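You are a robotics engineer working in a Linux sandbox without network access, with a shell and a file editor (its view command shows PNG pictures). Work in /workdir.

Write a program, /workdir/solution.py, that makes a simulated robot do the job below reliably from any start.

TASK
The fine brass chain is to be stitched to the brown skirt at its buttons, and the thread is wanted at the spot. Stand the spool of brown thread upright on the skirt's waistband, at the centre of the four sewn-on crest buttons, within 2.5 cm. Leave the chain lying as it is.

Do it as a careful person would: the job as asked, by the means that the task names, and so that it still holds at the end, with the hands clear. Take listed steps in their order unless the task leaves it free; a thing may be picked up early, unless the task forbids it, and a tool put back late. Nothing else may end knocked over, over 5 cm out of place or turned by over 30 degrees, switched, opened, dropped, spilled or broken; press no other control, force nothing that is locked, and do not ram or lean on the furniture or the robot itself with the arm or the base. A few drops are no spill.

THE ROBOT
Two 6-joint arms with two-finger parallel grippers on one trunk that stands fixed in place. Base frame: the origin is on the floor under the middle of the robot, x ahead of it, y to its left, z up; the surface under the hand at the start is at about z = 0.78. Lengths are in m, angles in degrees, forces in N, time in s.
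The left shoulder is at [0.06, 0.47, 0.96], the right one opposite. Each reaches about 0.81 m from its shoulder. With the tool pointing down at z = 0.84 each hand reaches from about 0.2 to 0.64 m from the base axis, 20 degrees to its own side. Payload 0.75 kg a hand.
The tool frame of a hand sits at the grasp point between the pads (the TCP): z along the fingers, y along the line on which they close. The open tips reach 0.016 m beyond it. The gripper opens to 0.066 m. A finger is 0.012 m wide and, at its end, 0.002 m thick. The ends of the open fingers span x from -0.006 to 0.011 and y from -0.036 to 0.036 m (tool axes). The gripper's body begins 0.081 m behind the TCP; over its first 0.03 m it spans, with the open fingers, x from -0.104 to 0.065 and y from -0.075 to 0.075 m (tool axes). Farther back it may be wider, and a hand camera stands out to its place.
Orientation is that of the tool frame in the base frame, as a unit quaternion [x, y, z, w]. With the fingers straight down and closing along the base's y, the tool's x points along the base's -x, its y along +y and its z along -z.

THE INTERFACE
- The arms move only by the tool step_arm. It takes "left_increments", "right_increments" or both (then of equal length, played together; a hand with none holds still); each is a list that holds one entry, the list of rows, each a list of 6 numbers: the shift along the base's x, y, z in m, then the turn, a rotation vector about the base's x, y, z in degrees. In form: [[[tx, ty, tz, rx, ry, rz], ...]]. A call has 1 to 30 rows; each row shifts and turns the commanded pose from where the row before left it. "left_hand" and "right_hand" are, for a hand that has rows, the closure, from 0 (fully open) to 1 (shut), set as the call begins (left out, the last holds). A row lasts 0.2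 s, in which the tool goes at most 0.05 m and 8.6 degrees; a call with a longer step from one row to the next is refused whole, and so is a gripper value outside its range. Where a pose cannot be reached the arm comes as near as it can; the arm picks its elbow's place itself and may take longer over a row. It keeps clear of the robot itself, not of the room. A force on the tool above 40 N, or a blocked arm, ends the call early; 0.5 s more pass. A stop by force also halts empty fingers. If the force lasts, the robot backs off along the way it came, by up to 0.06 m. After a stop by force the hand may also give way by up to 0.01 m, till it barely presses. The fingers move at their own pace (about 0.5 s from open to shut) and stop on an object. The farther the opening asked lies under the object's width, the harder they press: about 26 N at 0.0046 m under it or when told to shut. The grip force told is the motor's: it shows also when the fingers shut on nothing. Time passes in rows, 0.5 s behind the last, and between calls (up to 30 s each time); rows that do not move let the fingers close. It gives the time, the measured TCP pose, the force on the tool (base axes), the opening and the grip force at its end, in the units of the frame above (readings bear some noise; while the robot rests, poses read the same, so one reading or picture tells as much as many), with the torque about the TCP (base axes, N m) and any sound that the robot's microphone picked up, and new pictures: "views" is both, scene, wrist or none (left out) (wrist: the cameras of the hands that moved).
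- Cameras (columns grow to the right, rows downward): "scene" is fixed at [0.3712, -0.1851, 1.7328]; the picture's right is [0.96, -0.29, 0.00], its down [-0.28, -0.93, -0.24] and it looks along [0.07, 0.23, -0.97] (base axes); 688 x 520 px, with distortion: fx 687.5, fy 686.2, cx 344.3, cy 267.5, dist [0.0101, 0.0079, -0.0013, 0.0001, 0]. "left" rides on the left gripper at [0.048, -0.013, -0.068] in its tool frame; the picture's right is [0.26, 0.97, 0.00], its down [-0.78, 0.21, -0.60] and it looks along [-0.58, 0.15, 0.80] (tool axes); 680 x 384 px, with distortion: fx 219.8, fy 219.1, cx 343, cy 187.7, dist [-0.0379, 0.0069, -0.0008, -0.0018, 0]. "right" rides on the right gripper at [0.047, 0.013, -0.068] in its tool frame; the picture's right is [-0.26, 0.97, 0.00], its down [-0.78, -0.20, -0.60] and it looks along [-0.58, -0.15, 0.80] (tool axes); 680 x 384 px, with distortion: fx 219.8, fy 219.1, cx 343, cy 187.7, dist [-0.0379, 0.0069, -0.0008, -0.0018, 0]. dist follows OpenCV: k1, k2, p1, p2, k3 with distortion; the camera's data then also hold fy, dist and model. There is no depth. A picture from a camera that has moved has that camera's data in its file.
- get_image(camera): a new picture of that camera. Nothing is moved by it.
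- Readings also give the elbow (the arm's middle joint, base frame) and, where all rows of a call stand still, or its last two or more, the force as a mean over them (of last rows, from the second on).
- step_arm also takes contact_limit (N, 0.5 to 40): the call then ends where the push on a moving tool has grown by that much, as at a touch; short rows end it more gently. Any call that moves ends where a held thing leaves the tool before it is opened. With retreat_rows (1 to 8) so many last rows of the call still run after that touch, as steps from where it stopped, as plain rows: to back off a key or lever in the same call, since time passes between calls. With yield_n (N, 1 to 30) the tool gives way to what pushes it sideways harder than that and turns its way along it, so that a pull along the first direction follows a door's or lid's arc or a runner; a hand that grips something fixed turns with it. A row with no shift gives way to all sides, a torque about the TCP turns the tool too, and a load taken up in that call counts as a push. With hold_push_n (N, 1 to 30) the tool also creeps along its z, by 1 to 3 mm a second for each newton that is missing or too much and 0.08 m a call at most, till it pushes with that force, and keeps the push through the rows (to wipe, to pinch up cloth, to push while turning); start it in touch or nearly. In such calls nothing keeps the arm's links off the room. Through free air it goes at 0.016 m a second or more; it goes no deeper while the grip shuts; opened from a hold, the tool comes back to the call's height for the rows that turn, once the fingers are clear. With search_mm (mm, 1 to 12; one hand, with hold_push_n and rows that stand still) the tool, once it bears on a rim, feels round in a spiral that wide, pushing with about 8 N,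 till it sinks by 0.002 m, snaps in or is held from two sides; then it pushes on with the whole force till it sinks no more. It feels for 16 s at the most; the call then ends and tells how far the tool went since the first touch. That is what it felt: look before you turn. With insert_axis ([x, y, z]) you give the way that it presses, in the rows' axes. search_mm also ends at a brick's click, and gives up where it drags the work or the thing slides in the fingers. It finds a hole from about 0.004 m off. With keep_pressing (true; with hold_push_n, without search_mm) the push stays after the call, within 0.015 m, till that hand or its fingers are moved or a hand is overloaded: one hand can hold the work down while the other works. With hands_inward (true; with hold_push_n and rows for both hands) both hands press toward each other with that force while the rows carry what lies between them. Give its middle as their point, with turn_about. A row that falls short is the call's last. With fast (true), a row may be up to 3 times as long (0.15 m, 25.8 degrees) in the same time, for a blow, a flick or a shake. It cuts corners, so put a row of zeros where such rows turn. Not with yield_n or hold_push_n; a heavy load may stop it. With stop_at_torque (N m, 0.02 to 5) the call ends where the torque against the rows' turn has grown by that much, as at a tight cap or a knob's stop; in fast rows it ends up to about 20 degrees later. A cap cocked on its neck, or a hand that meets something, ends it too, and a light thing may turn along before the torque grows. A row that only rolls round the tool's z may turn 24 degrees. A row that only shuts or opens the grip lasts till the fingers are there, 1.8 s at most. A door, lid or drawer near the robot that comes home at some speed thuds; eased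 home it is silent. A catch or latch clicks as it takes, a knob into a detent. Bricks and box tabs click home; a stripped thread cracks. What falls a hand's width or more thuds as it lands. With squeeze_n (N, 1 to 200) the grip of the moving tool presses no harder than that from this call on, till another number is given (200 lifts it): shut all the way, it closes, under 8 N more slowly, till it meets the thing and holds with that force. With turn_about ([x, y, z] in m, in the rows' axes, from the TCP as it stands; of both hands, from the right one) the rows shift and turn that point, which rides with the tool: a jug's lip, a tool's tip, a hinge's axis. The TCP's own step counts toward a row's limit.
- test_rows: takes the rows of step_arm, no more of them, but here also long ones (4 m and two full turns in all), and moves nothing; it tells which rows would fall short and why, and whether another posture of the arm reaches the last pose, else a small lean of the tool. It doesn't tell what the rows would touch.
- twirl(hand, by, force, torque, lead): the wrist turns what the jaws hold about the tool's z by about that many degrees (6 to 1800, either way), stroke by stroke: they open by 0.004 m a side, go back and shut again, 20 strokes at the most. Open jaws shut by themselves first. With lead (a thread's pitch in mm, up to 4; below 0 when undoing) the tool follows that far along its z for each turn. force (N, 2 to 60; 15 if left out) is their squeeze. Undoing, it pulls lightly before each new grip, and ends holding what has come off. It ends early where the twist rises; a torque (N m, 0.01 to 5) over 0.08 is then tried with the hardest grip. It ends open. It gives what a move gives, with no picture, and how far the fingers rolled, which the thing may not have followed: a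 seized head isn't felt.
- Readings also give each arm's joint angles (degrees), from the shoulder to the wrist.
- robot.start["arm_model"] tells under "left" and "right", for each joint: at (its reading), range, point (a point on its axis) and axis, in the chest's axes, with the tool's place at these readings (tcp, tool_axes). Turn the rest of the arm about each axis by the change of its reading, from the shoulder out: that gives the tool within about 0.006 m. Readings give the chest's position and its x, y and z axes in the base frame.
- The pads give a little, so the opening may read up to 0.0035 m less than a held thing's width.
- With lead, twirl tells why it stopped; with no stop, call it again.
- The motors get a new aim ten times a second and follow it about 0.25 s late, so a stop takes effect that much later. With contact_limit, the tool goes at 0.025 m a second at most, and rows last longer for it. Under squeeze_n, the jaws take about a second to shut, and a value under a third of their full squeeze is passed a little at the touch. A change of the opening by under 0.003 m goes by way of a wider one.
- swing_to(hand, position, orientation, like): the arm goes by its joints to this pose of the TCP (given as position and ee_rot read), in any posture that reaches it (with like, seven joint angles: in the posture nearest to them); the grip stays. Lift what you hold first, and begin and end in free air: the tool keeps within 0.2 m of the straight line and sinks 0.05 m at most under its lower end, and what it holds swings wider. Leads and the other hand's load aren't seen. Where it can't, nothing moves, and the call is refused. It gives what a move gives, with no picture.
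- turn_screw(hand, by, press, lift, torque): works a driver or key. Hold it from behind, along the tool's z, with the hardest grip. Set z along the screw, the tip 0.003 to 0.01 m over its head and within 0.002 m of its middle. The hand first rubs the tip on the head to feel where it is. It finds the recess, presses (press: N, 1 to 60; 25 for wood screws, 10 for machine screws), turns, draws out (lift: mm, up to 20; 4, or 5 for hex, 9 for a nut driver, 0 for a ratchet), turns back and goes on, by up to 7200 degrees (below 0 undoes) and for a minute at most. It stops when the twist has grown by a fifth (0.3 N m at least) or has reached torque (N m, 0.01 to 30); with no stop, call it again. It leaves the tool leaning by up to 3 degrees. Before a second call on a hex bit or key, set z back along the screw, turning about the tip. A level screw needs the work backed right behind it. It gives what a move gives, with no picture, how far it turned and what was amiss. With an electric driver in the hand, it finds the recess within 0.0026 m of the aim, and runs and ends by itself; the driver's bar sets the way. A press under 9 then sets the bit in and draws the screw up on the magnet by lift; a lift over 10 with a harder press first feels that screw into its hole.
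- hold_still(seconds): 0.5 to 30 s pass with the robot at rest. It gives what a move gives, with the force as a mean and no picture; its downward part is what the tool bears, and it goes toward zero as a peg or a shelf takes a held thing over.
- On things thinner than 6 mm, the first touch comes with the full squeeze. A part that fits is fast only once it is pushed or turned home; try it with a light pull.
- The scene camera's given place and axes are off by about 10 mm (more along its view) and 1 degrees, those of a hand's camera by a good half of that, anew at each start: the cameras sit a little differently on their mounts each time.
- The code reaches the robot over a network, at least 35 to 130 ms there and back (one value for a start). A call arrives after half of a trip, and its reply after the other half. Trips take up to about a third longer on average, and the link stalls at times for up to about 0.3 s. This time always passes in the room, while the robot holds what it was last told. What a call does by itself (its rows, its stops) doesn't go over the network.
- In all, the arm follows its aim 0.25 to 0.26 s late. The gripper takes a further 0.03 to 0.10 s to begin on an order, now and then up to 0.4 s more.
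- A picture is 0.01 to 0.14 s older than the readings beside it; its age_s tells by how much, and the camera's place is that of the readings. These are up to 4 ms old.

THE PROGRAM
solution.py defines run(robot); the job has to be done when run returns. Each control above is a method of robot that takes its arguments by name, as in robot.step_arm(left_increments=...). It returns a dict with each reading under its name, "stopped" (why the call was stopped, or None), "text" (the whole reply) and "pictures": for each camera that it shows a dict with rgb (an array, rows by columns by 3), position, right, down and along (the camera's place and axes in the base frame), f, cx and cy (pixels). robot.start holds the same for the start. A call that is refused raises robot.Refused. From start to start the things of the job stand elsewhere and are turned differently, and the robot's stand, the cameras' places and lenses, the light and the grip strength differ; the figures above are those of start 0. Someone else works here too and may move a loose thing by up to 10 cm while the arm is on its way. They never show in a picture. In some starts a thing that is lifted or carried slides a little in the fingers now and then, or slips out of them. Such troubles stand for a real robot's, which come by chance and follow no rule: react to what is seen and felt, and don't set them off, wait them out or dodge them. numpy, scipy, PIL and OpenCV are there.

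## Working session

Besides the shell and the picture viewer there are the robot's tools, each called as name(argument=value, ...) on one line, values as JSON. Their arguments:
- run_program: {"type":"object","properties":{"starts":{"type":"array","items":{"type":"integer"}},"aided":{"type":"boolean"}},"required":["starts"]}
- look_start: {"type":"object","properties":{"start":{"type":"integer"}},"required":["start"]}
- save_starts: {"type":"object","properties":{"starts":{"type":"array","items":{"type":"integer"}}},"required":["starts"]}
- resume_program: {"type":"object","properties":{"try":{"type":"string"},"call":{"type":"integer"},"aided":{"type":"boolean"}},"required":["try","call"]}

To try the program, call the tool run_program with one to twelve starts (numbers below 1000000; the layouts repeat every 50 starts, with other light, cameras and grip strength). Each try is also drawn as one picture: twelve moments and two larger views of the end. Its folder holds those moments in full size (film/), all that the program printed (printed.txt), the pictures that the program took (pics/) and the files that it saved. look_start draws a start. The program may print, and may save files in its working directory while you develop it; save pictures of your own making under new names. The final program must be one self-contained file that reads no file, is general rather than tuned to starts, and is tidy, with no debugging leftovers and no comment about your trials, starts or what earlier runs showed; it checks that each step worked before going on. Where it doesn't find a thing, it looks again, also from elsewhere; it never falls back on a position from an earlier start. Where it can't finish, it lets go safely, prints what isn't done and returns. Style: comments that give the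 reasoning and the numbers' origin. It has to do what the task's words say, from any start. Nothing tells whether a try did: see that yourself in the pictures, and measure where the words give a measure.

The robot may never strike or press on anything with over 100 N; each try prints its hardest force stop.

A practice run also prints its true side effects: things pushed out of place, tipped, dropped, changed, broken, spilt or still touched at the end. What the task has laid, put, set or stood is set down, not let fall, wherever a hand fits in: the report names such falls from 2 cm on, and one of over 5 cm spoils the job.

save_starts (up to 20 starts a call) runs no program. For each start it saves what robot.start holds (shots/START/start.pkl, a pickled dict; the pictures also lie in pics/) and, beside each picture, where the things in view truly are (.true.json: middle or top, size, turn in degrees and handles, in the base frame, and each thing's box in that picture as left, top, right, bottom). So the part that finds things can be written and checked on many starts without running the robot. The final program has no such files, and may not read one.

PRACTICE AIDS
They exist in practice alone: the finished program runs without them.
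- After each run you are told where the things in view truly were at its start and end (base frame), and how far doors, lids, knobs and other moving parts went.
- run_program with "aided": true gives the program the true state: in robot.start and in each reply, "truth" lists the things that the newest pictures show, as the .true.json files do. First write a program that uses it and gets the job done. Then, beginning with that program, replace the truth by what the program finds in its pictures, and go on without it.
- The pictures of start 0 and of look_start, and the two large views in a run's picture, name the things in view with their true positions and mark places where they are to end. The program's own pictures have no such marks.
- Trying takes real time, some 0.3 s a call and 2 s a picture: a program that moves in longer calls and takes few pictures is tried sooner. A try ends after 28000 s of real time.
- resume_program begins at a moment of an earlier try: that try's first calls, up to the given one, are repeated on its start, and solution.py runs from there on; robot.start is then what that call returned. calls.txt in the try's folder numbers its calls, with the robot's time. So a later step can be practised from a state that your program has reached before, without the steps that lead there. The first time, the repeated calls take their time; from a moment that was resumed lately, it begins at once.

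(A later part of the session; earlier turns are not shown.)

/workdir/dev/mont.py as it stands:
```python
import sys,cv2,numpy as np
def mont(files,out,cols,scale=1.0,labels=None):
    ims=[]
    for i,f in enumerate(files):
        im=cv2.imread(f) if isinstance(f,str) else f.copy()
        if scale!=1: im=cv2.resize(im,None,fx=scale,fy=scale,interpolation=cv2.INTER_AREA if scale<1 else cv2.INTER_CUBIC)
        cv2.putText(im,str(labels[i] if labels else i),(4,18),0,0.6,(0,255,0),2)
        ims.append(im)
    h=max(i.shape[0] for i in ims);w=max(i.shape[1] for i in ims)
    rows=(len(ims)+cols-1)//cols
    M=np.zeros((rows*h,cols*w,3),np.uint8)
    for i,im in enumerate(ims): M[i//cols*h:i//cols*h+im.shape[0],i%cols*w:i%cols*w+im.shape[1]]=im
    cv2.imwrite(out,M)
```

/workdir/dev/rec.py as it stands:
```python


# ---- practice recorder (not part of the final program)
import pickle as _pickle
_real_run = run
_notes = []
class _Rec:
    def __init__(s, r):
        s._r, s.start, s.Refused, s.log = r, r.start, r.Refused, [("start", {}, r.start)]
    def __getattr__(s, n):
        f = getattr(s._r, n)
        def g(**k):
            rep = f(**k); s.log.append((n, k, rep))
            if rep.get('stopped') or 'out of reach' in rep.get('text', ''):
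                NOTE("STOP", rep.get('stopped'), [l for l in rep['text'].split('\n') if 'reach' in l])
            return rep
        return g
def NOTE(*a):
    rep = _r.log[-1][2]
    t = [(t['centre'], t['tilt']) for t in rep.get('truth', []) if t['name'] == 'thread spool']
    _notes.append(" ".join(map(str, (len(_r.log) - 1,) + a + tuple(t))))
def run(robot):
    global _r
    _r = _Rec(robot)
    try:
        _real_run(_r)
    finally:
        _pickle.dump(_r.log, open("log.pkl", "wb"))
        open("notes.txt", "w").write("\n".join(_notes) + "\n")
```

```bash
cd /workdir/dev; ls; wc -l vis.py act.py rec.py; cat vis.py
```

```text
act.py
core.py
fing.py
geo.py
m0.png
m12.png
m6.png
mont.py
pics.py
rec.py
shape.py
t1.py
t2.py
tips.py
trace.py
vis.py
z.png
z2.png
z3.png
  354 vis.py
  406 act.py
   29 rec.py
  789 total
import itertools
from collections import namedtuple

import cv2
import numpy as np
from scipy.ndimage import map_coordinates, maximum_filter
from scipy.optimize import least_squares
from scipy.spatial.transform import Rotation as Rot

UP = np.array([0.0, 0.0, 1.0])
TABLE_Z = 0.78
BAND_Z = 0.784

FLANGE_R, FLANGE_IN, HALF = 0.014, 0.0178, 0.0213
THREAD_R, THREAD_HALF, HOLE_R = 0.0123, 0.0148, 0.0024
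BUTTON_R, BUTTON_Z = 0.0105, 0.788


def unit(v):
    v = np.asarray(v, float)
    return v / np.linalg.norm(v, axis=-1, keepdims=True)


def grid(*ranges):
    return np.stack(np.meshgrid(*ranges, indexing="ij"), -1).reshape(-1, len(ranges))


def span(half, step):
    n = int(round(half / step))
    return np.arange(-n, n + 1) * step


def sample(image, px):
    return map_coordinates(image, [px[..., 1], px[..., 0]], order=1, mode="nearest")


class View:
    def __init__(self, picture, offset=np.zeros(3)):
        self.rgb = np.asarray(picture["rgb"], np.float32)
        self.axes = Rot.from_matrix([picture[k] for k in ("right", "down", "along")]).as_matrix()
        self.origin = np.array(picture["position"], float) + offset
        self.focal = np.array([picture["f"], picture.get("fy", picture["f"])])
        self.middle = np.array([picture["cx"], picture["cy"]])
        self.dist = np.array(picture.get("dist", np.zeros(5)), float)
        smooth = cv2.GaussianBlur(self.rgb, (0, 0), 0.6)
        self.white = np.sqrt(smooth[..., 1:].mean(2) / 255)
        r, g, b = np.log(smooth + 8).transpose(2, 0, 1)
        self.red = r - g
        self.brass = cv2.GaussianBlur(g - (r + b) / 2, (0, 0), 0.6)

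    def project(self, points):
        q = (np.asarray(points, float) - self.origin) @ self.axes.T
        depth = np.maximum(q[..., 2], 1e-4)
        x, y = np.clip(q[..., 0] / depth, -3, 3), np.clip(q[..., 1] / depth, -3, 3)
        k1, k2, p1, p2, k3 = self.dist
        r2 = x * x + y * y
        radial = 1 + r2 * (k1 + r2 * (k2 + r2 * k3))
        return np.stack([x * radial + 2 * p1 * x * y + p2 * (r2 + 2 * x * x),
                         y * radial + p1 * (r2 + 2 * y * y) + 2 * p2 * x * y], -1) * self.focal + self.middle

    def rays(self, px):
        flat = ((px - self.middle) / self.focal).reshape(-1, 1, 2)
        xy = cv2.undistortPoints(flat, np.eye(3), self.dist).reshape(px.shape)
        return unit(np.concatenate([xy, np.ones(px.shape[:-1] + (1,))], -1) @ self.axes)

    def shows(self, px, margin=4):
        return np.all((px > margin) & (px < np.array(self.rgb.shape[1::-1]) - 1 - margin), -1)

    def scale(self, point):
        return self.focal[0] / max((point - self.origin) @ self.axes[2], 0.02)

    def normals(self, points, tangents):
        d = unit(self.project(points + 1e-4 * tangents) - self.project(points))
        return np.stack([d[:, 1], -d[:, 0]], 1)


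def find_edges(image, px, normals, reach):
    steps = span(reach + 1, 0.5)
    profile = sample(image, px[:, None] + steps[None, :, None] * normals[:, None])
    rise, steps = profile[:, 4:] - profile[:, :-4], steps[2:-2]
    k = np.argmax(rise * np.exp(-0.5 * (steps / (1.2 * reach)) ** 2), 1).clip(1, len(steps) - 2)
    a, b, c = (rise[np.arange(len(px)), k + j] for j in (-1, 0, 1))
    fraction = np.clip(0.5 * (a - c) / np.minimum(a - 2 * b + c, -1e-6), -1, 1)
    return steps[k] + 0.5 * fraction, b


def soften(misses, scale):
    return np.sign(misses) * scale * np.sqrt(np.log1p((misses / scale) ** 2))


def NOTE(*a):
    pass


# ---- fingers
def finger_outline(opening):
    t = np.linspace(0.1, 0.9, 8)[:, None]
    points, tangents = [], []
    for side in (-1, 1):
        y = opening / 2
        corners = np.array([[0.0134, y + 0.0106, -0.004], [0.0093, y + 0.002, 0.016], [0.0093, y, 0.016],
                            [-0.0003, y, 0.016], [-0.0042, y, -0.004]]) * [1, side, 1]
        for a, b in (corners[:2], corners[2:4], corners[3:]):
            points.append(a + (b - a) * t)
            tangents.append(np.tile(-side * unit(b - a), (len(t), 1)))
    return np.concatenate(points), np.concatenate(tangents)


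def camera_offset(view, tcp, rot, opening):
    points, tangents = finger_outline(opening)
    points, tangents = tcp + rot.apply(points), rot.apply(tangents)
    normals = view.normals(points, tangents)
    offsets = grid(span(0.018, 0.001), span(0.016, 0.001), span(0.02, 0.002))
    px = view.project(points - rot.apply(offsets)[:, None])
    beside, on = sample(view.white, px + 3 * normals), sample(view.white, px - 3 * normals)
    offset = offsets[np.argmax((np.minimum(beside - on, 0.2) - 0.5 * on).mean(1))]
    for reach in (5, 3, 2):
        px = view.project(points - rot.apply(offset))
        shift, rise = find_edges(view.white, px, normals, reach)
        weight = np.clip(rise / 0.1, 0, 1)
        offset = least_squares(
            lambda o: (((view.project(points - rot.apply(o)) - px) * normals).sum(1) - shift) * weight,
            offset, loss="soft_l1", f_scale=0.5, x_scale=1e-3).x
    return offset, np.mean((abs(shift) < 1.5) & (rise > 0.04))


# ---- spool
GROUND, FLANGE, THREAD, HOLE = range(4)
Spool = namedtuple("Spool", "centre axis match")
LIGHTNESS = np.array([1, 2, 0, 0])


def spool_axes(view, centre, axis):
    side = unit(np.cross(view.origin - centre, axis) + 1e-9)
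    return np.array([side, np.cross(axis, side), axis])


def parts_seen(view, centre, axis, px):
    axes = spool_axes(view, centre, axis)
    eye, rays = axes @ (view.origin - centre), view.rays(px) @ axes.T + 1e-12
    a, b = (rays[:, :2] ** 2).sum(1), rays[:, :2] @ eye[:2]
    first = np.full(len(px), np.inf)
    for radius, low, high in ((THREAD_R, -HALF, HALF), (FLANGE_R, FLANGE_IN, HALF), (FLANGE_R, -HALF, -FLANGE_IN)):
        square = b * b - a * (eye[:2] @ eye[:2] - radius ** 2)
        root = np.sqrt(np.maximum(square, 0))
        ends = (np.array([[low], [high]]) - eye[2]) / rays[:, 2]
        enter, leave = np.maximum((-b - root) / a, ends.min(0)), np.minimum((-b + root) / a, ends.max(0))
        first = np.where((square > 0) & (enter < leave), np.minimum(first, enter), first)
    missed = np.isinf(first)
    hit = eye + rays * np.where(missed, 0, first)[:, None]
    return np.select([missed, abs(hit[:, 2]) < THREAD_HALF, np.hypot(hit[:, 0], hit[:, 1]) < HOLE_R],
                     [GROUND, THREAD, HOLE], FLANGE)


def spool_outline(view, centre, axis):
    axes = spool_axes(view, centre, axis)
    points, tangents = [], []
    for radius, z, count in ((FLANGE_R, HALF, 36), (FLANGE_R, FLANGE_IN, 36),
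                             (THREAD_R, THREAD_HALF, 36), (HOLE_R, HALF, 12)):
        a = (np.arange(count) + 0.5) * 2 * np.pi / count
        for end in (-z, z):
            points.append(np.stack([radius * np.cos(a), radius * np.sin(a), np.full(count, end)], 1))
            tangents.append(np.stack([-np.sin(a), np.cos(a), np.zeros(count)], 1))
    off_axis = axes[1] @ (view.origin - centre)
    if off_axis > THREAD_R:
        a, count = np.arcsin(THREAD_R / off_axis), max(2, int(14 * unit(view.origin - centre) @ axes[1]))
        for side in (-1, 1):
            points.append(grid([side * THREAD_R * np.cos(a)], [THREAD_R * np.sin(a)],
                               np.linspace(-THREAD_HALF, THREAD_HALF, count + 2)[1:-1]))
            tangents.append(np.tile(UP, (count, 1)))
    points = np.concatenate(points) @ axes
    px, normals = view.project(centre + points), view.normals(centre + points, np.concatenate(tangents) @ axes)
    probes = px + np.array([-1.0, -0.1, 0.1, 1.0])[:, None, None] * normals
    light = LIGHTNESS[parts_seen(view, centre, axis, probes.reshape(-1, 2))].reshape(4, -1)
    keep = (light[0] == light[1]) & (light[1] != light[2]) & (light[2] == light[3])
    return points[keep], px[keep], (normals * np.sign(light[2] - light[1])[:, None])[keep]


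def outline_scores(view, centres, axis):
    scores = np.full(len(centres), -1.0)
    at, away = view.project(centres), np.linalg.norm(centres - view.origin, axis=1)
    cells = np.floor(np.c_[unit(centres - view.origin) / 0.15, np.log(away) / 0.3]).astype(int) @ 64 ** np.arange(4)
    shown = view.shows(at)
    for cell in np.unique(cells[shown]):
        group = np.flatnonzero(shown & (cells == cell))
        middle = centres[group].mean(0)
        _, px, normals = spool_outline(view, middle, axis)
        if len(px) < 12:
            continue
        zoom = np.linalg.norm(middle - view.origin) / away[group]
        px = at[group, None] + zoom[:, None, None] * (px - view.project(middle))
        width = max(1.2, 0.0018 * view.scale(middle)) * normals
        light, dark = (cv2.remap(view.white, (px + w).astype(np.float32), None, cv2.INTER_LINEAR,
                                 borderMode=cv2.BORDER_REPLICATE) for w in (width, -width))
        scores[group] = np.clip(light - dark, -0.15, 0.2).mean(1) / 0.2
    return scores


def fit_spool(view, centre, axis, tilt_sd, range_sd):
    centre0, axis0, sight = centre, axis, unit(centre - view.origin)
    wide = max(2.0, 0.0022 * view.scale(centre))
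    for reach in (wide, wide, (wide + 2) / 2, 2.0, None):
        points, px, normals = spool_outline(view, centre, axis)
        shown = view.shows(px)
        if shown.sum() < max(12, 0.7 * len(px)):
            return None
        points, px, normals = points[shown], px[shown], normals[shown]
        shift, rise = find_edges(view.white, px, normals, reach or 2.0)
        if reach is None:
            break
        weight, across = np.clip(rise / 0.08, 0, 1), spool_axes(view, centre, axis)[:2]

        def misfit(x):
            turn, moved = Rot.from_rotvec(x[3:] @ across), centre + x[:3]
            edges = (((view.project(moved + turn.apply(points)) - px) * normals).sum(1) - shift) * weight
            return np.r_[soften(edges, reach / 3), 2 * (turn.apply(axis) - axis0) / tilt_sd, 2 * (moved - centre0) @ sight / range_sd]

        x = least_squares(misfit, np.zeros(5), x_scale=[1e-3] * 3 + [0.05] * 2, max_nfev=15).x
        centre, axis = centre + x[:3], Rot.from_rotvec(x[3:] @ across).apply(axis)
    return Spool(centre, axis, np.mean((abs(shift) < 1) & (rise > 0.04)))


def has_spool_colours(view, spool):
    px = spool_outline(view, spool.centre, spool.axis)[1]
    px = grid(*(np.linspace(low, high, 40) for low, high in zip(px.min(0), px.max(0))))
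    part = parts_seen(view, spool.centre, spool.axis, px)
    white, red = sample(view.white, px), sample(view.red, px)
    flange, thread, hole = part == FLANGE, part == THREAD, part == HOLE
    light = np.percentile(white[flange], 70)
    if light < 0.6:
        return False
    if thread.sum() > 0.15 * (part != GROUND).sum():
        return np.median(white[thread]) < 0.7 * light and np.median(red[thread]) > np.median(red[flange]) + 0.06
    return hole.any() and white[hole].min() < 0.85 * light


def find_spool(view, centres, axes, tilt_sd, range_sd, least_match, tries=8):
    scores = np.array([outline_scores(view, centres, axis) for axis in axes])
    which, scores = scores.argmax(0), scores.max(0)
    fits = []
    for _ in range(tries):
        k = np.argmax(scores)
        if scores[k] < 0.1:
            break
        fits.append(fit_spool(view, centres[k], axes[which[k]], tilt_sd, range_sd))
        scores[np.linalg.norm(centres - centres[k], axis=1) < 0.006] = -1
    fits = [f for f in fits if f and f.match >= least_match and has_spool_colours(view, f)]
    return max(fits, key=lambda f: f.match, default=None)


def spool_near(view, expected, axes, within, least_match):
    sight = unit(expected - view.origin)
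    side = spool_axes(view, expected, UP)[0]
    box = grid(span(within, 0.002), span(within, 0.002), span(within, 0.005))
    return find_spool(view, expected + box @ [side, np.cross(sight, side), sight], axes, 0.1, 0.02, least_match, 5)


def level_axes(headings):
    return [np.array([np.cos(a), np.sin(a), 0.0]) for a in np.radians(headings)]


def spool_on_table(view, tilt_sd, range_sd):
    xs, ys = np.arange(0.18, 0.85, 0.002), np.arange(-0.55, 0.55, 0.002)
    standing = find_spool(view, grid(xs, ys, [TABLE_Z + HALF + 0.002]), [UP], tilt_sd, range_sd, 0.6, 12)
    if standing and standing.match > 0.7:
        return standing
    lying = find_spool(view, grid(xs, ys, [TABLE_Z + FLANGE_R + 0.002]), level_axes(range(0, 180, 15)),
                       0.15, range_sd, 0.5, 25)
    return max(filter(None, (standing, lying)), key=lambda f: f.match, default=None)


# ---- buttons
def button_candidates(view, low, high, z=BUTTON_Z, count=14):
    xs, ys = np.arange(low[0], high[0], 0.001), np.arange(low[1], high[1], 0.001)
    plane = grid(xs, ys, [z])
    px = view.project(plane)
    brass = sample(view.brass, px).reshape(len(xs), len(ys))
    shown = view.shows(px).reshape(brass.shape)
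    offsets = grid(span(20, 1), span(20, 1)).reshape(41, 41, 2)
    radius, angle = np.linalg.norm(offsets, axis=2), np.arctan2(offsets[..., 1], offsets[..., 0])
    sector = np.floor((angle + np.pi) / (np.pi / 4)).astype(int) % 8

    def mean_over(mask):
        return cv2.filter2D(brass, -1, (mask / mask.sum()).astype(np.float32))

    steps = np.sort([mean_over((radius > 3) & (radius < 9.5) & (sector == k))
                     - mean_over((radius > 12) & (radius < 16) & (sector == k)) for k in range(8)], 0)
    score = np.where(shown, steps[:6].mean(0), -1)
    peaks = np.flatnonzero((score == maximum_filter(score, 17)) & (score > 0.03))
    peaks = peaks[np.argsort(-score.flat[peaks])[:count]]
    return plane[peaks], score.flat[peaks]


def find_buttons(view):
    places, scores = button_candidates(view, (0.3, -0.55), (0.95, 0.45))
    best, best_score = None, 0.05
    for four in map(list, itertools.combinations(range(len(places)), 4)):
        middle = places[four].mean(0)
        corners = places[four] - middle
        corners = corners[np.argsort(np.arctan2(corners[:, 1], corners[:, 0]))]
        radii = np.linalg.norm(corners, axis=1)
        if (scores[four].min() > best_score and 0.02 < radii.min() and radii.max() < min(0.09, 1.25 * radii.min())
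                and np.linalg.norm(corners[0] + corners[2]) < 0.012):
            best, best_score = middle + corners, scores[four].min()
    return best


def refind_buttons(view, buttons, expected, within, least_seen):
    corners = buttons - buttons.mean(0)

    def rims(radius, count):
        a = np.arange(count) * 2 * np.pi / count
        ring = np.stack([np.cos(a), np.sin(a), 0 * a], 1)
        return (corners[:, None] + radius * ring).reshape(-1, 3), np.tile(np.cross(UP, ring), (4, 1))

    middles = expected + grid(span(within, 0.004), span(within, 0.004), span(0.012, 0.004))
    best_score = -np.inf
    for tip in grid(span(4, 4), span(4, 4), span(5, 5)):
        trial = Rot.from_rotvec(tip, degrees=True)
        on, beside = (view.project(middles[:, None] + trial.apply(rims(r, 8)[0])) for r in (0.006, 0.015))
        step = np.clip(sample(view.brass, on) - sample(view.brass, beside), -0.1, 0.12) * view.shows(on)
        scores = step.mean(1)
        if scores.max() > best_score:
            best_score, middle, turn = scores.max(), middles[np.argmax(scores)], trial

    points, tangents = rims(BUTTON_R, 24)
    for reach in (10, 7, 4, 3, None):
        px = view.project(middle + turn.apply(points))
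        normals = view.normals(middle + turn.apply(points), turn.apply(tangents))
        inward = view.project(middle + turn.apply(np.repeat(corners, 24, 0))) - px
        normals *= np.sign((normals * inward).sum(1))[:, None]
        shift, rise = find_edges(view.brass, px, normals, reach or 3)
        weight = np.clip(rise / 0.06, 0, 1) * view.shows(px)
        if reach is None:
            break

        def misfit(x):
            tipped = Rot.from_rotvec(x[3:]) * turn
            edges = (((view.project(middle + x[:3] + tipped.apply(points)) - px) * normals).sum(1) - shift) * weight
            return np.r_[soften(edges, reach / 3), 2 * tipped.as_rotvec() / 0.06]

        x = least_squares(misfit, np.zeros(6), x_scale=[1e-3] * 3 + [0.02] * 3, max_nfev=15).x
        middle, turn = middle + x[:3], Rot.from_rotvec(x[3:]) * turn
    matches = ((abs(shift) < 2) & (weight > 0.5)).reshape(4, 24).mean(1)
    NOTE("buttons", matches.round(2), round(best_score, 3))
    return (middle, turn) if (matches > 0.4).sum() >= least_seen else None


def standing_spot(view, buttons):
    middle = buttons.mean(0)
    across = unit(np.linalg.svd(buttons - middle)[2][1] * [1, 1, 0])
    strip = grid(np.arange(0.08, 0.14, 0.004), span(0.03, 0.004)) @ [across, np.cross(UP, across)]
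    beyond, before = (np.median(sample(view.red, view.project(middle + s * strip))) for s in (1, -1))
    return np.sign(beyond - before) * 0.006 * across
```

```bash
cd /workdir/dev; cat act.py; cat rec.py
```

```text
# ---- arms
SHOULDER = {"left": np.array([0.06, 0.47, 0.96]), "right": np.array([0.06, -0.47, 0.96])}
SIDE = {"left": 1, "right": -1}
UPPER_ARM, FOREARM, HAND = 0.306, 0.300, 0.200
BODY = grid([-0.104, 0.065], [-0.075, 0.075], [-0.081, -0.111])
DECK_X, DECK_Z = 0.18, 0.835
GRIP_POINT = np.array([0.0045, 0.0, 0.005])
LEAN, CARRY_GAP, TRAVEL_Z = 45, 0.03, 0.97


class Trouble(Exception):
    pass


class OutOfReach(Trouble):
    pass


def leaning(heading, lean):
    return Rot.from_euler("ZY", [heading, 180 - lean], degrees=True)


def heading_of(rot):
    return bearing(rot.apply([0, 1, 0])) - 90


def bearing(v):
    return np.degrees(np.arctan2(v[1], v[0]))


def wrap(angle):
    return (angle + 180) % 360 - 180


def angle_between(a, b):
    return np.degrees(np.arccos(np.clip(unit(a) @ unit(b), -1, 1)))


def level(v):
    return v * [1, 1, 0]


def easy_heading(side, point):
    out = level(point - SHOULDER[side])
    return bearing(out) - SIDE[side] * np.interp(np.linalg.norm(out), [0.62, 0.68], [25, 0])


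def can_take(side, tcp, rot, most_reach=0.597):
    along = rot.apply(UP)
    to_wrist = tcp - HAND * along - SHOULDER[side]
    reach, line = np.linalg.norm(to_wrist), unit(to_wrist)
    if not 0.12 < reach < most_reach:
        return False
    foot = (reach ** 2 + UPPER_ARM ** 2 - FOREARM ** 2) / (2 * reach)
    elbow = foot * line + np.sqrt(UPPER_ARM ** 2 - foot ** 2) * unit(UP - line[2] * line)
    body = tcp + rot.apply(BODY)
    floor = np.where(body[:, 0] < DECK_X + 0.015, DECK_Z + 0.015, TABLE_Z + 0.008)
    return angle_between(to_wrist - elbow, along) > 8 and np.all(body[:, 2] > floor)


class Arm:
    def __init__(self, robot, side):
        self.robot, self.side = robot, side
        self.camera_offset, self.shut, self.parked = None, False, False
        self.read(robot.start)
        self.aim, self.aim_rot = self.tcp, self.rot

    def read(self, reply):
        self.tcp = np.array(reply[self.side + "_position"])
        self.rot = Rot.from_quat(reply[self.side + "_ee_rot"])
        self.opening = reply[self.side + "_grip_width"]

    def step(self, rows, **options):
        reply = self.robot.step_arm(**{self.side + "_increments": [np.asarray(rows, float).tolist()]}, **options)
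        self.read(reply)
        if reply["stopped"] or self.side + " hand out of reach" in reply["text"]:
            self.aim, self.aim_rot = self.tcp, self.rot
            if reply["stopped"]:
                raise Trouble(f"the {self.side} arm was stopped: {reply['stopped']}")
            raise OutOfReach(f"the {self.side} arm fell short of its pose")
        return reply

    def follow(self, poses, speed=0.15, turn_speed=30):
        rows, aim, aim_rot = [], self.aim, self.aim_rot
        for point, rot in poses:
            leg = np.r_[point - aim, (rot * aim_rot.inv()).as_rotvec(degrees=True)]
            seconds = max(np.linalg.norm(leg[:3]) / speed, np.linalg.norm(leg[3:]) / turn_speed)
            count = max(1, int(np.ceil(seconds / 0.2)))
            rows += [leg / count] * count
            aim, aim_rot = point, rot
        self.parked = False
        for first in range(0, len(rows), 30):
            self.step(rows[first:first + 30])
        self.aim, self.aim_rot = aim, aim_rot

    def shift(self, by, turn=Rot.identity(), speed=0.06):
        self.follow([(self.aim + by, turn * self.aim_rot)], speed, 20)

    def rise(self, by):
        height = self.tcp[2] + by
        for _ in range(3):
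            if self.tcp[2] < height - 0.003:
                self.shift((height - self.tcp[2]) * UP)

    def grip(self, closure):
        self.shut = closure == 1
        self.step(np.zeros((2, 6)), squeeze_n=20, **{self.side + "_hand": closure})

    def holding(self):
        return self.shut and self.opening > 0.015

    def look(self):
        picture = self.step(np.zeros((1, 6)), views="wrist")["pictures"][self.side]
        return View(picture, self.rot.apply(np.zeros(3) if self.camera_offset is None else self.camera_offset))

    def station(self, point, z=TRAVEL_Z):
        return level(SHOULDER[self.side]) + 0.45 * unit(level(point - SHOULDER[self.side])) + z * UP

    def stand_hand_up(self):
        self.follow([(self.aim + max(0.0, 0.88 - self.aim[2]) * UP, self.aim_rot),
                     (self.station(self.aim), leaning(heading_of(self.aim_rot), 0))])

    def turn_to(self, point, heading):
        straight = bearing(point - SHOULDER[self.side])
        first, last = wrap(heading_of(self.aim_rot) - straight), wrap(heading - straight)
        self.follow([(self.aim + (point - self.aim) * s, leaning(straight + first + (last - first) * s, 0))
                     for s in (0.5, 1)], turn_speed=35)

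    def park(self):
        if not self.parked:
            if self.aim[2] < TRAVEL_Z - 0.02 or angle_between(self.aim_rot.apply(UP), -UP) > 10:
                self.stand_hand_up()
            self.turn_to(np.array([0.3, 0.3 * SIDE[self.side], 1.03]), 0)
            self.parked = True

    def calibrate(self):
        for away in (0.0, 0.03, -0.06):
            if self.camera_offset is not None:
                return
            if away:
                self.shift(np.array([away, 0, 0]))
            view = self.look()
            offset, match = camera_offset(view, self.tcp, self.rot, self.opening)
            NOTE("calib", self.side, offset.round(4), match)
            if match > 0.7:
                self.camera_offset = offset
        if self.camera_offset is None:
            raise Trouble(f"the {self.side} camera does not show the fingertips")


def stands(spool):
    return abs(spool.axis[2]) > 0.9


def lowest(spool):
    upright = abs(spool.axis[2])
    return spool.centre[2] - HALF * upright - FLANGE_R * np.sqrt(max(0.0, 1 - upright ** 2))


def grip_tcp(spool, rot, back=0.0):
    return spool.centre + (0.004 if stands(spool) else 0.003) * UP - rot.apply(GRIP_POINT + back * UP)


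def can_pick(side, spool, rot, most_reach=0.597):
    return all(can_take(side, grip_tcp(spool, rot, back), rot, most_reach) for back in (0.0, 0.04, 0.11))


def handover(side):
    return np.array([0.38, 0.05 * SIDE[side], TABLE_Z + HALF])


class Job:
    def __init__(self, robot):
        self.robot = robot
        self.arms = {side: Arm(robot, side) for side in SIDE}
        self.buttons = self.spot = None
        self.in_hand = None

    # -- looking
    def scene(self):
        return View(self.robot.get_image(camera="scene")["pictures"]["scene"])

    def note_buttons(self, view):
        buttons = find_buttons(view)
        if buttons is not None:
            self.buttons, self.spot = buttons, standing_spot(view, buttons)
        return buttons is not None

    def survey(self):
        for arm in self.arms.values():
            arm.park()
        view = self.scene()
        self.note_buttons(view)
        spool = spool_on_table(view, 0.02, 0.003)
        for side, x, y in (("right", 0.33, -0.08), ("right", 0.5, -0.15), ("right", 0.4, -0.33), ("left", 0.4, 0.17)):
            if spool is not None and self.buttons is not None:
                return spool
            arm = self.arms[side]
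            arm.calibrate()
            arm.turn_to(np.array([x, y, 0.95]), 0)
            view = arm.look()
            spool = spool or spool_on_table(view, 0.08, 0.02)
            if self.buttons is None:
                self.note_buttons(view)
            arm.park()
        if spool is None or self.buttons is None:
            raise Trouble("the spool is not to be seen" if spool is None else "the buttons are not to be seen")
        return spool

    def held_spool(self, arm, view):
        if not arm.holding():
            raise Trouble("the spool has left the fingers")
        centre, axis = arm.tcp + arm.rot.apply(self.in_hand.centre), arm.rot.apply(self.in_hand.axis)
        spool = spool_near(view, centre, [axis], 0.008, 0.4)
        if spool is None:
            swung = [Rot.from_rotvec(a * arm.rot.apply([0, 1, 0]), degrees=True).apply(axis) for a in span(48, 12)]
            spool = spool_near(view, centre, swung, 0.02, 0.3)
        if spool is None:
            raise Trouble("the spool is not recognised between the fingers")
        self.note_in_hand(arm, spool)
        NOTE("held", self.in_hand.centre.round(4), self.in_hand.axis.round(2), round(spool.match, 2), arm.opening)
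        return spool

    def note_in_hand(self, arm, spool):
        self.in_hand = Spool(arm.rot.inv().apply(spool.centre - arm.tcp), arm.rot.inv().apply(spool.axis), spool.match)

    # -- handling
    def pick_up(self, arm, spool, heading, lean):
        arm.calibrate()
        rot = leaning(heading, lean)
        look = grip_tcp(spool, rot, 0.11)
        arm.turn_to(arm.station(look), heading)
        arm.follow([(look + 0.04 * UP, rot), (look, rot)])
        for back, within in [(0.04, 0.055), (0.0, 0.025)] + [(0.0, 0.012)] * 5:
            spool = spool_near(arm.look(), spool.centre, [spool.axis], within, 0.45)
            if spool is None:
                raise Trouble("the spool is no longer where it was seen")
            miss = grip_tcp(spool, arm.rot, back) - arm.tcp
            NOTE("pick", spool.centre.round(3), spool.axis.round(2), round(spool.match, 2), "miss", (arm.rot.inv().apply(miss) * 1e3).round(1))
            if np.linalg.norm(miss) < 0.0035:
                break
            if not can_take(arm.side, grip_tcp(spool, rot), rot):
                raise OutOfReach(f"the spool is out of the {arm.side} hand's reach")
            arm.shift(miss)
        if np.linalg.norm(miss) > 0.007:
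            raise Trouble("the fingers did not come to rest around the spool")
        self.note_in_hand(arm, spool)
        arm.grip(1)
        if not arm.holding():
            raise Trouble("the fingers shut on nothing")
        arm.rise(CARRY_GAP)
        return self.held_spool(arm, arm.look())

    def carry(self, arm, point):
        way = level(point - arm.tcp)
        start = wrap(easy_heading(arm.side, arm.aim) - heading_of(arm.aim_rot))
        poses = []
        for s in np.linspace(0, 1, int(np.linalg.norm(way) / 0.02) + 2)[1:]:
            turn = wrap(easy_heading(arm.side, arm.aim + s * way) - heading_of(arm.aim_rot)) - (1 - s) * start
            poses.append((arm.aim + s * way, Rot.from_rotvec(turn * UP, degrees=True) * arm.aim_rot))
        arm.follow(poses, speed=0.11)

    def righting_turn(self, arm, spool, up, tcp):
        whole = Rot.align_vectors([up], [spool.axis * np.sign(spool.axis @ up)])[0].as_rotvec()
        share = next((s for s in (1, 0.8, 0.6, 0.4, 0.2)
                      if can_take(arm.side, tcp, Rot.from_rotvec(s * whole) * arm.rot)), 0)
        tilt = np.degrees(np.linalg.norm(whole))
        return Rot.from_rotvec(whole * (share if tilt > 4 else 0)), tilt * (1 - share)

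    def set_down(self, arm, gap):
        floor = arm.tcp[2] - gap
        if gap > 0.012:
            arm.shift((0.008 - gap) * UP, speed=0.04)
        heights = [arm.tcp[2]]
        for _ in range(20):
            arm.shift(-0.003 * UP)
            heights.append(arm.tcp[2])
            steps = 2 if arm.tcp[2] < floor + 0.008 else 5
            if len(heights) > steps and heights[-1 - steps] - heights[-1] < 0.001 * steps:
                break
        else:
            raise Trouble("the spool did not touch down")
        NOTE("down", ((np.array(heights) - floor) * 1e3).round(1))
        arm.shift(0.005 * UP)
        arm.grip(0.2 if arm.opening < 0.035 else 0.0)
        self.withdraw(arm)

    def withdraw(self, arm):
        arm.rise(0.045)
        arm.grip(0.0)

    def set_on_table(self, arm, upright):
        spool = self.held_spool(arm, arm.look())
        if upright:
            turn, _ = self.righting_turn(arm, spool, UP, arm.tcp - (lowest(spool) - TABLE_Z) * UP)
            arm.shift(np.zeros(3), turn)
            spool = self.held_spool(arm, arm.look())
        self.set_down(arm, lowest(spool) - TABLE_Z)

    # -- the three things that can be done with the spool
    def place_on_band(self, spool, lean):
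        arm = self.arms["right"]
        self.pick_up(arm, spool, easy_heading("right", spool.centre), lean)
        taken_from = arm.tcp
        self.note_buttons(self.scene())
        middle = self.buttons.mean(0)
        self.carry(arm, middle - 0.06 * unit(level(middle - SHOULDER["right"])))
        for hover, within, least_seen in [(0.024, 0.052, 3)] + [(0.012, 0.016, 2)] * 4:
            view = arm.look()
            spool = self.held_spool(arm, view)
            seen = refind_buttons(view, self.buttons, middle, within, least_seen)
            tilt_left = None
            if seen is not None:
                middle, band = seen
                up = band.apply(UP)
                target = middle + band.apply(self.spot) + (BAND_Z - BUTTON_Z) * up
                turn, tilt_left = self.righting_turn(arm, spool, up, arm.tcp + target + HALF * up - spool.centre)
            if tilt_left is None or tilt_left > 15:
                self.carry(arm, taken_from)
                self.set_on_table(arm, True)
                raise Trouble("the hand's camera lost the buttons" if seen is None else "the spool has swung in the grip")
            miss = target + HALF * up - arm.tcp - turn.apply(spool.centre - arm.tcp)
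            gap = -miss @ up
            NOTE("place", (miss * 1e3).round(1), "turn", turn.as_rotvec(degrees=True).round(1), "band", band.as_rotvec(degrees=True).round(1), round(tilt_left, 1))
            if gap < 0.018 and np.linalg.norm(miss + gap * up) < 0.004 and turn.magnitude() < 0.1:
                break
            if hover > gap + 0.003:
                before = arm.tcp
                arm.rise(hover - gap)
                miss = miss - (arm.tcp - before)
            arm.shift(miss + hover * up, turn, speed=0.05)
            gap = hover
        self.set_down(arm, gap)

    def bring_within_reach(self, spool, lean_needed):
        for side in sorted(SIDE, key=lambda s: np.linalg.norm(spool.centre - SHOULDER[s])):
            for lean in (45, 25, 0):
                heading = easy_heading(side, spool.centre)
                if can_pick(side, spool, leaning(heading, lean), 0.57):
                    arm = self.arms[side]
                    self.pick_up(arm, spool, heading, lean)
                    self.carry(arm, handover(side))
                    return self.set_on_table(arm, True)
        raise Trouble("neither hand reaches the spool")

    def stand_up(self, spool):
        options = []
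        for side, quarter, askew in itertools.product(SIDE, range(4), (0, -10, 10, -18, 18)):
            heading = bearing(spool.axis) + 90 * quarter + askew
            off_line = abs(wrap(heading - bearing(spool.centre - SHOULDER[side])))
            if off_line < 100 and can_pick(side, spool, leaning(heading, 50), 0.585):
                cost = 100 * (quarter % 2) + abs(askew) + 30 * np.linalg.norm(spool.centre - SHOULDER[side])
                options.append((cost, side, heading, quarter % 2 == 1))
        if not options:
            raise Trouble("neither hand reaches the lying spool")
        _, side, heading, by_ends = min(options)
        NOTE("stand up", side, heading, by_ends)
        arm = self.arms[side]
        self.pick_up(arm, spool, heading, 50)
        place = handover(side) + CARRY_GAP * UP + 0.005 * UP
        straight = bearing(place - SHOULDER[side])
        arm.follow([(place, leaning(heading, 0))], speed=0.1)
        if by_ends:
            arm.turn_to(place, straight + SIDE[side] * 60)
        else:
            arm.turn_to(place, straight + SIDE[side] * 110)
            arm.follow([(place, leaning(straight + SIDE[side] * 110, -40))])
        self.set_on_table(arm, not by_ends)

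    def let_go_safely(self):
        for arm in self.arms.values():
            if arm.holding():
                axis = arm.rot.apply(self.in_hand.axis)
                spool = Spool(arm.tcp + arm.rot.apply(self.in_hand.centre), axis, 0)
                self.set_down(arm, lowest(spool) - BAND_Z)
            elif arm.tcp[2] < 0.86 or arm.shut:
                self.withdraw(arm)

    def run(self):
        reachable = True
        for _ in range(10):
            try:
                self.let_go_safely()
                spool = self.survey()
                away = np.linalg.norm(level(spool.centre - self.buttons.mean(0)))
                NOTE("survey", spool.centre.round(3), spool.axis.round(2), round(spool.match, 2), self.buttons.mean(0).round(3), self.spot.round(3), round(away, 4))
                if stands(spool) and away < 0.019:
                    print(f"Done: the spool stands {1000 * away:.0f} mm from the centre of the buttons.")
                    return
                if not stands(spool):
                    self.stand_up(spool)
                elif reachable and can_pick("right", spool, leaning(easy_heading("right", spool.centre), LEAN), 0.6):
                    self.place_on_band(spool, LEAN)
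                else:
                    self.bring_within_reach(spool, LEAN)
                reachable = True
            except (Trouble, self.robot.Refused) as trouble:
                print(f"Looking again, because {trouble}.")
                reachable = not isinstance(trouble, OutOfReach)
        print("Not done")


def run(robot):
    Job(robot).run()


# ---- practice recorder (not part of the final program)
import pickle as _pickle
_real_run = run
_notes = []
class _Rec:
    def __init__(s, r):
        s._r, s.start, s.Refused, s.log = r, r.start, r.Refused, [("start", {}, r.start)]
    def __getattr__(s, n):
        f = getattr(s._r, n)
        def g(**k):
            rep = f(**k); s.log.append((n, k, rep))
            if rep.get('stopped') or 'out of reach' in rep.get('text', ''):
                NOTE("STOP", rep.get('stopped'), [l for l in rep['text'].split('\n') if 'reach' in l])
            return rep
        return g
def NOTE(*a):
    rep = _r.log[-1][2]
    t = [(t['centre'], t['tilt']) for t in rep.get('truth', []) if t['name'] == 'thread spool']
    _notes.append(" ".join(map(str, (len(_r.log) - 1,) + a + tuple(t))))
def run(robot):
    global _r
    _r = _Rec(robot)
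    try:
        _real_run(_r)
    finally:
        _pickle.dump(_r.log, open("log.pkl", "wb"))
        open("notes.txt", "w").write("\n".join(_notes) + "\n")
```

```bash
cd /workdir; ls; ls -d runs/* 2>/dev/null | head -30; cat dev/pics.py dev/trace.py dev/geo.py; find . -maxdepth 2 -name '005*'
```

```text
dev
pics
runs
shots
solution.py
start0
runs/003_start5
runs/004_start0
runs/004_start1
runs/004_start10
runs/004_start12
runs/005_start2
runs/005_start3
runs/005_start4
runs/005_start6
import sys,pickle
from mont import *
ims=[];lab=[]
for a in sys.argv[1:]:
    run,ks=a.split(':');L=pickle.load(open(f'/workdir/runs/{run}/log.pkl','rb'))
    for k in ks.split(','):
        for c,p in L[int(k)][2]['pictures'].items(): ims.append(p['rgb'][...,::-1]);lab.append(run+' '+k)
mont(ims,'/workdir/dev/z.png',2,1 if len(ims)<=4 else .75,lab)
import pickle,sys,numpy as np
L=pickle.load(open(f'/workdir/runs/{sys.argv[1]}/log.pkl','rb'))
a,b=(int(sys.argv[2]),int(sys.argv[3])) if len(sys.argv)>3 else (0,999)
for i,(n,k,r) in enumerate(L):
    if not a<=i<=b: continue
    side='left' if ('left_increments' in k or k.get('camera')=='left') else 'right'
    if n=='get_image':
        print(i,'pic',k['camera']);continue
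    rows=k.get(side+'_increments');d=(np.sum(rows[0],0)[:3]*1e3).round().astype(int) if rows else ''
    T=r.get('truth',[])
    print(i,side[0],d,k.get(side+'_hand',''),r.get(side+'_position'),'Fz',r[side+'_force'][2],'w',r[side+'_grip_width'],[(t['centre'],t['tilt']) for t in T if t['name']=='thread spool'],[t['centre'][:2] for t in T if t['name']=='gathered skirt'],r['stopped'] or '')
import numpy as np,cv2,pickle,json
def load(i): return pickle.load(open(f'/workdir/shots/{i}/start.pkl','rb'))
def truth(i):
    out=[]
    for c in ('scene','left','right'):
        for t in json.load(open(f'/workdir/shots/{i}/pics/000_{c}.true.json'))['things']:
            if not any(o['name']==t['name'] and o['centre']==t['centre'] for o in out): out.append(t)
    return out
def project(p,P):
    P=np.asarray(P,float); R=np.array([p['right'],p['down'],p['along']])
    q=(P-p['position'])@R.T
    x=q[...,0]/q[...,2];y=q[...,1]/q[...,2]
    k1,k2,p1,p2,k3=p['dist'];r2=x*x+y*y
    f=1+k1*r2+k2*r2*r2+k3*r2**3
    xd=x*f+2*p1*x*y+p2*(r2+2*x*x);yd=y*f+p1*(r2+2*y*y)+2*p2*x*y
    return np.stack([p['f']*xd+p['cx'],p['fy']*yd+p['cy']],-1)
def ortho(p,x0,x1,y0,y1,z,res):
    xs=np.arange(x1,x0,-res);ys=np.arange(y1,y0,-res)
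    X,Y=np.meshgrid(xs,ys,indexing='ij')
    uv=project(p,np.stack([X,Y,np.full_like(X,z)],-1)).astype(np.float32)
    return cv2.remap(p['rgb'],uv[...,0],uv[...,1],cv2.INTER_CUBIC)
./runs/005_start4
./runs/005_start6
./runs/005_start3
./runs/005_start2
```

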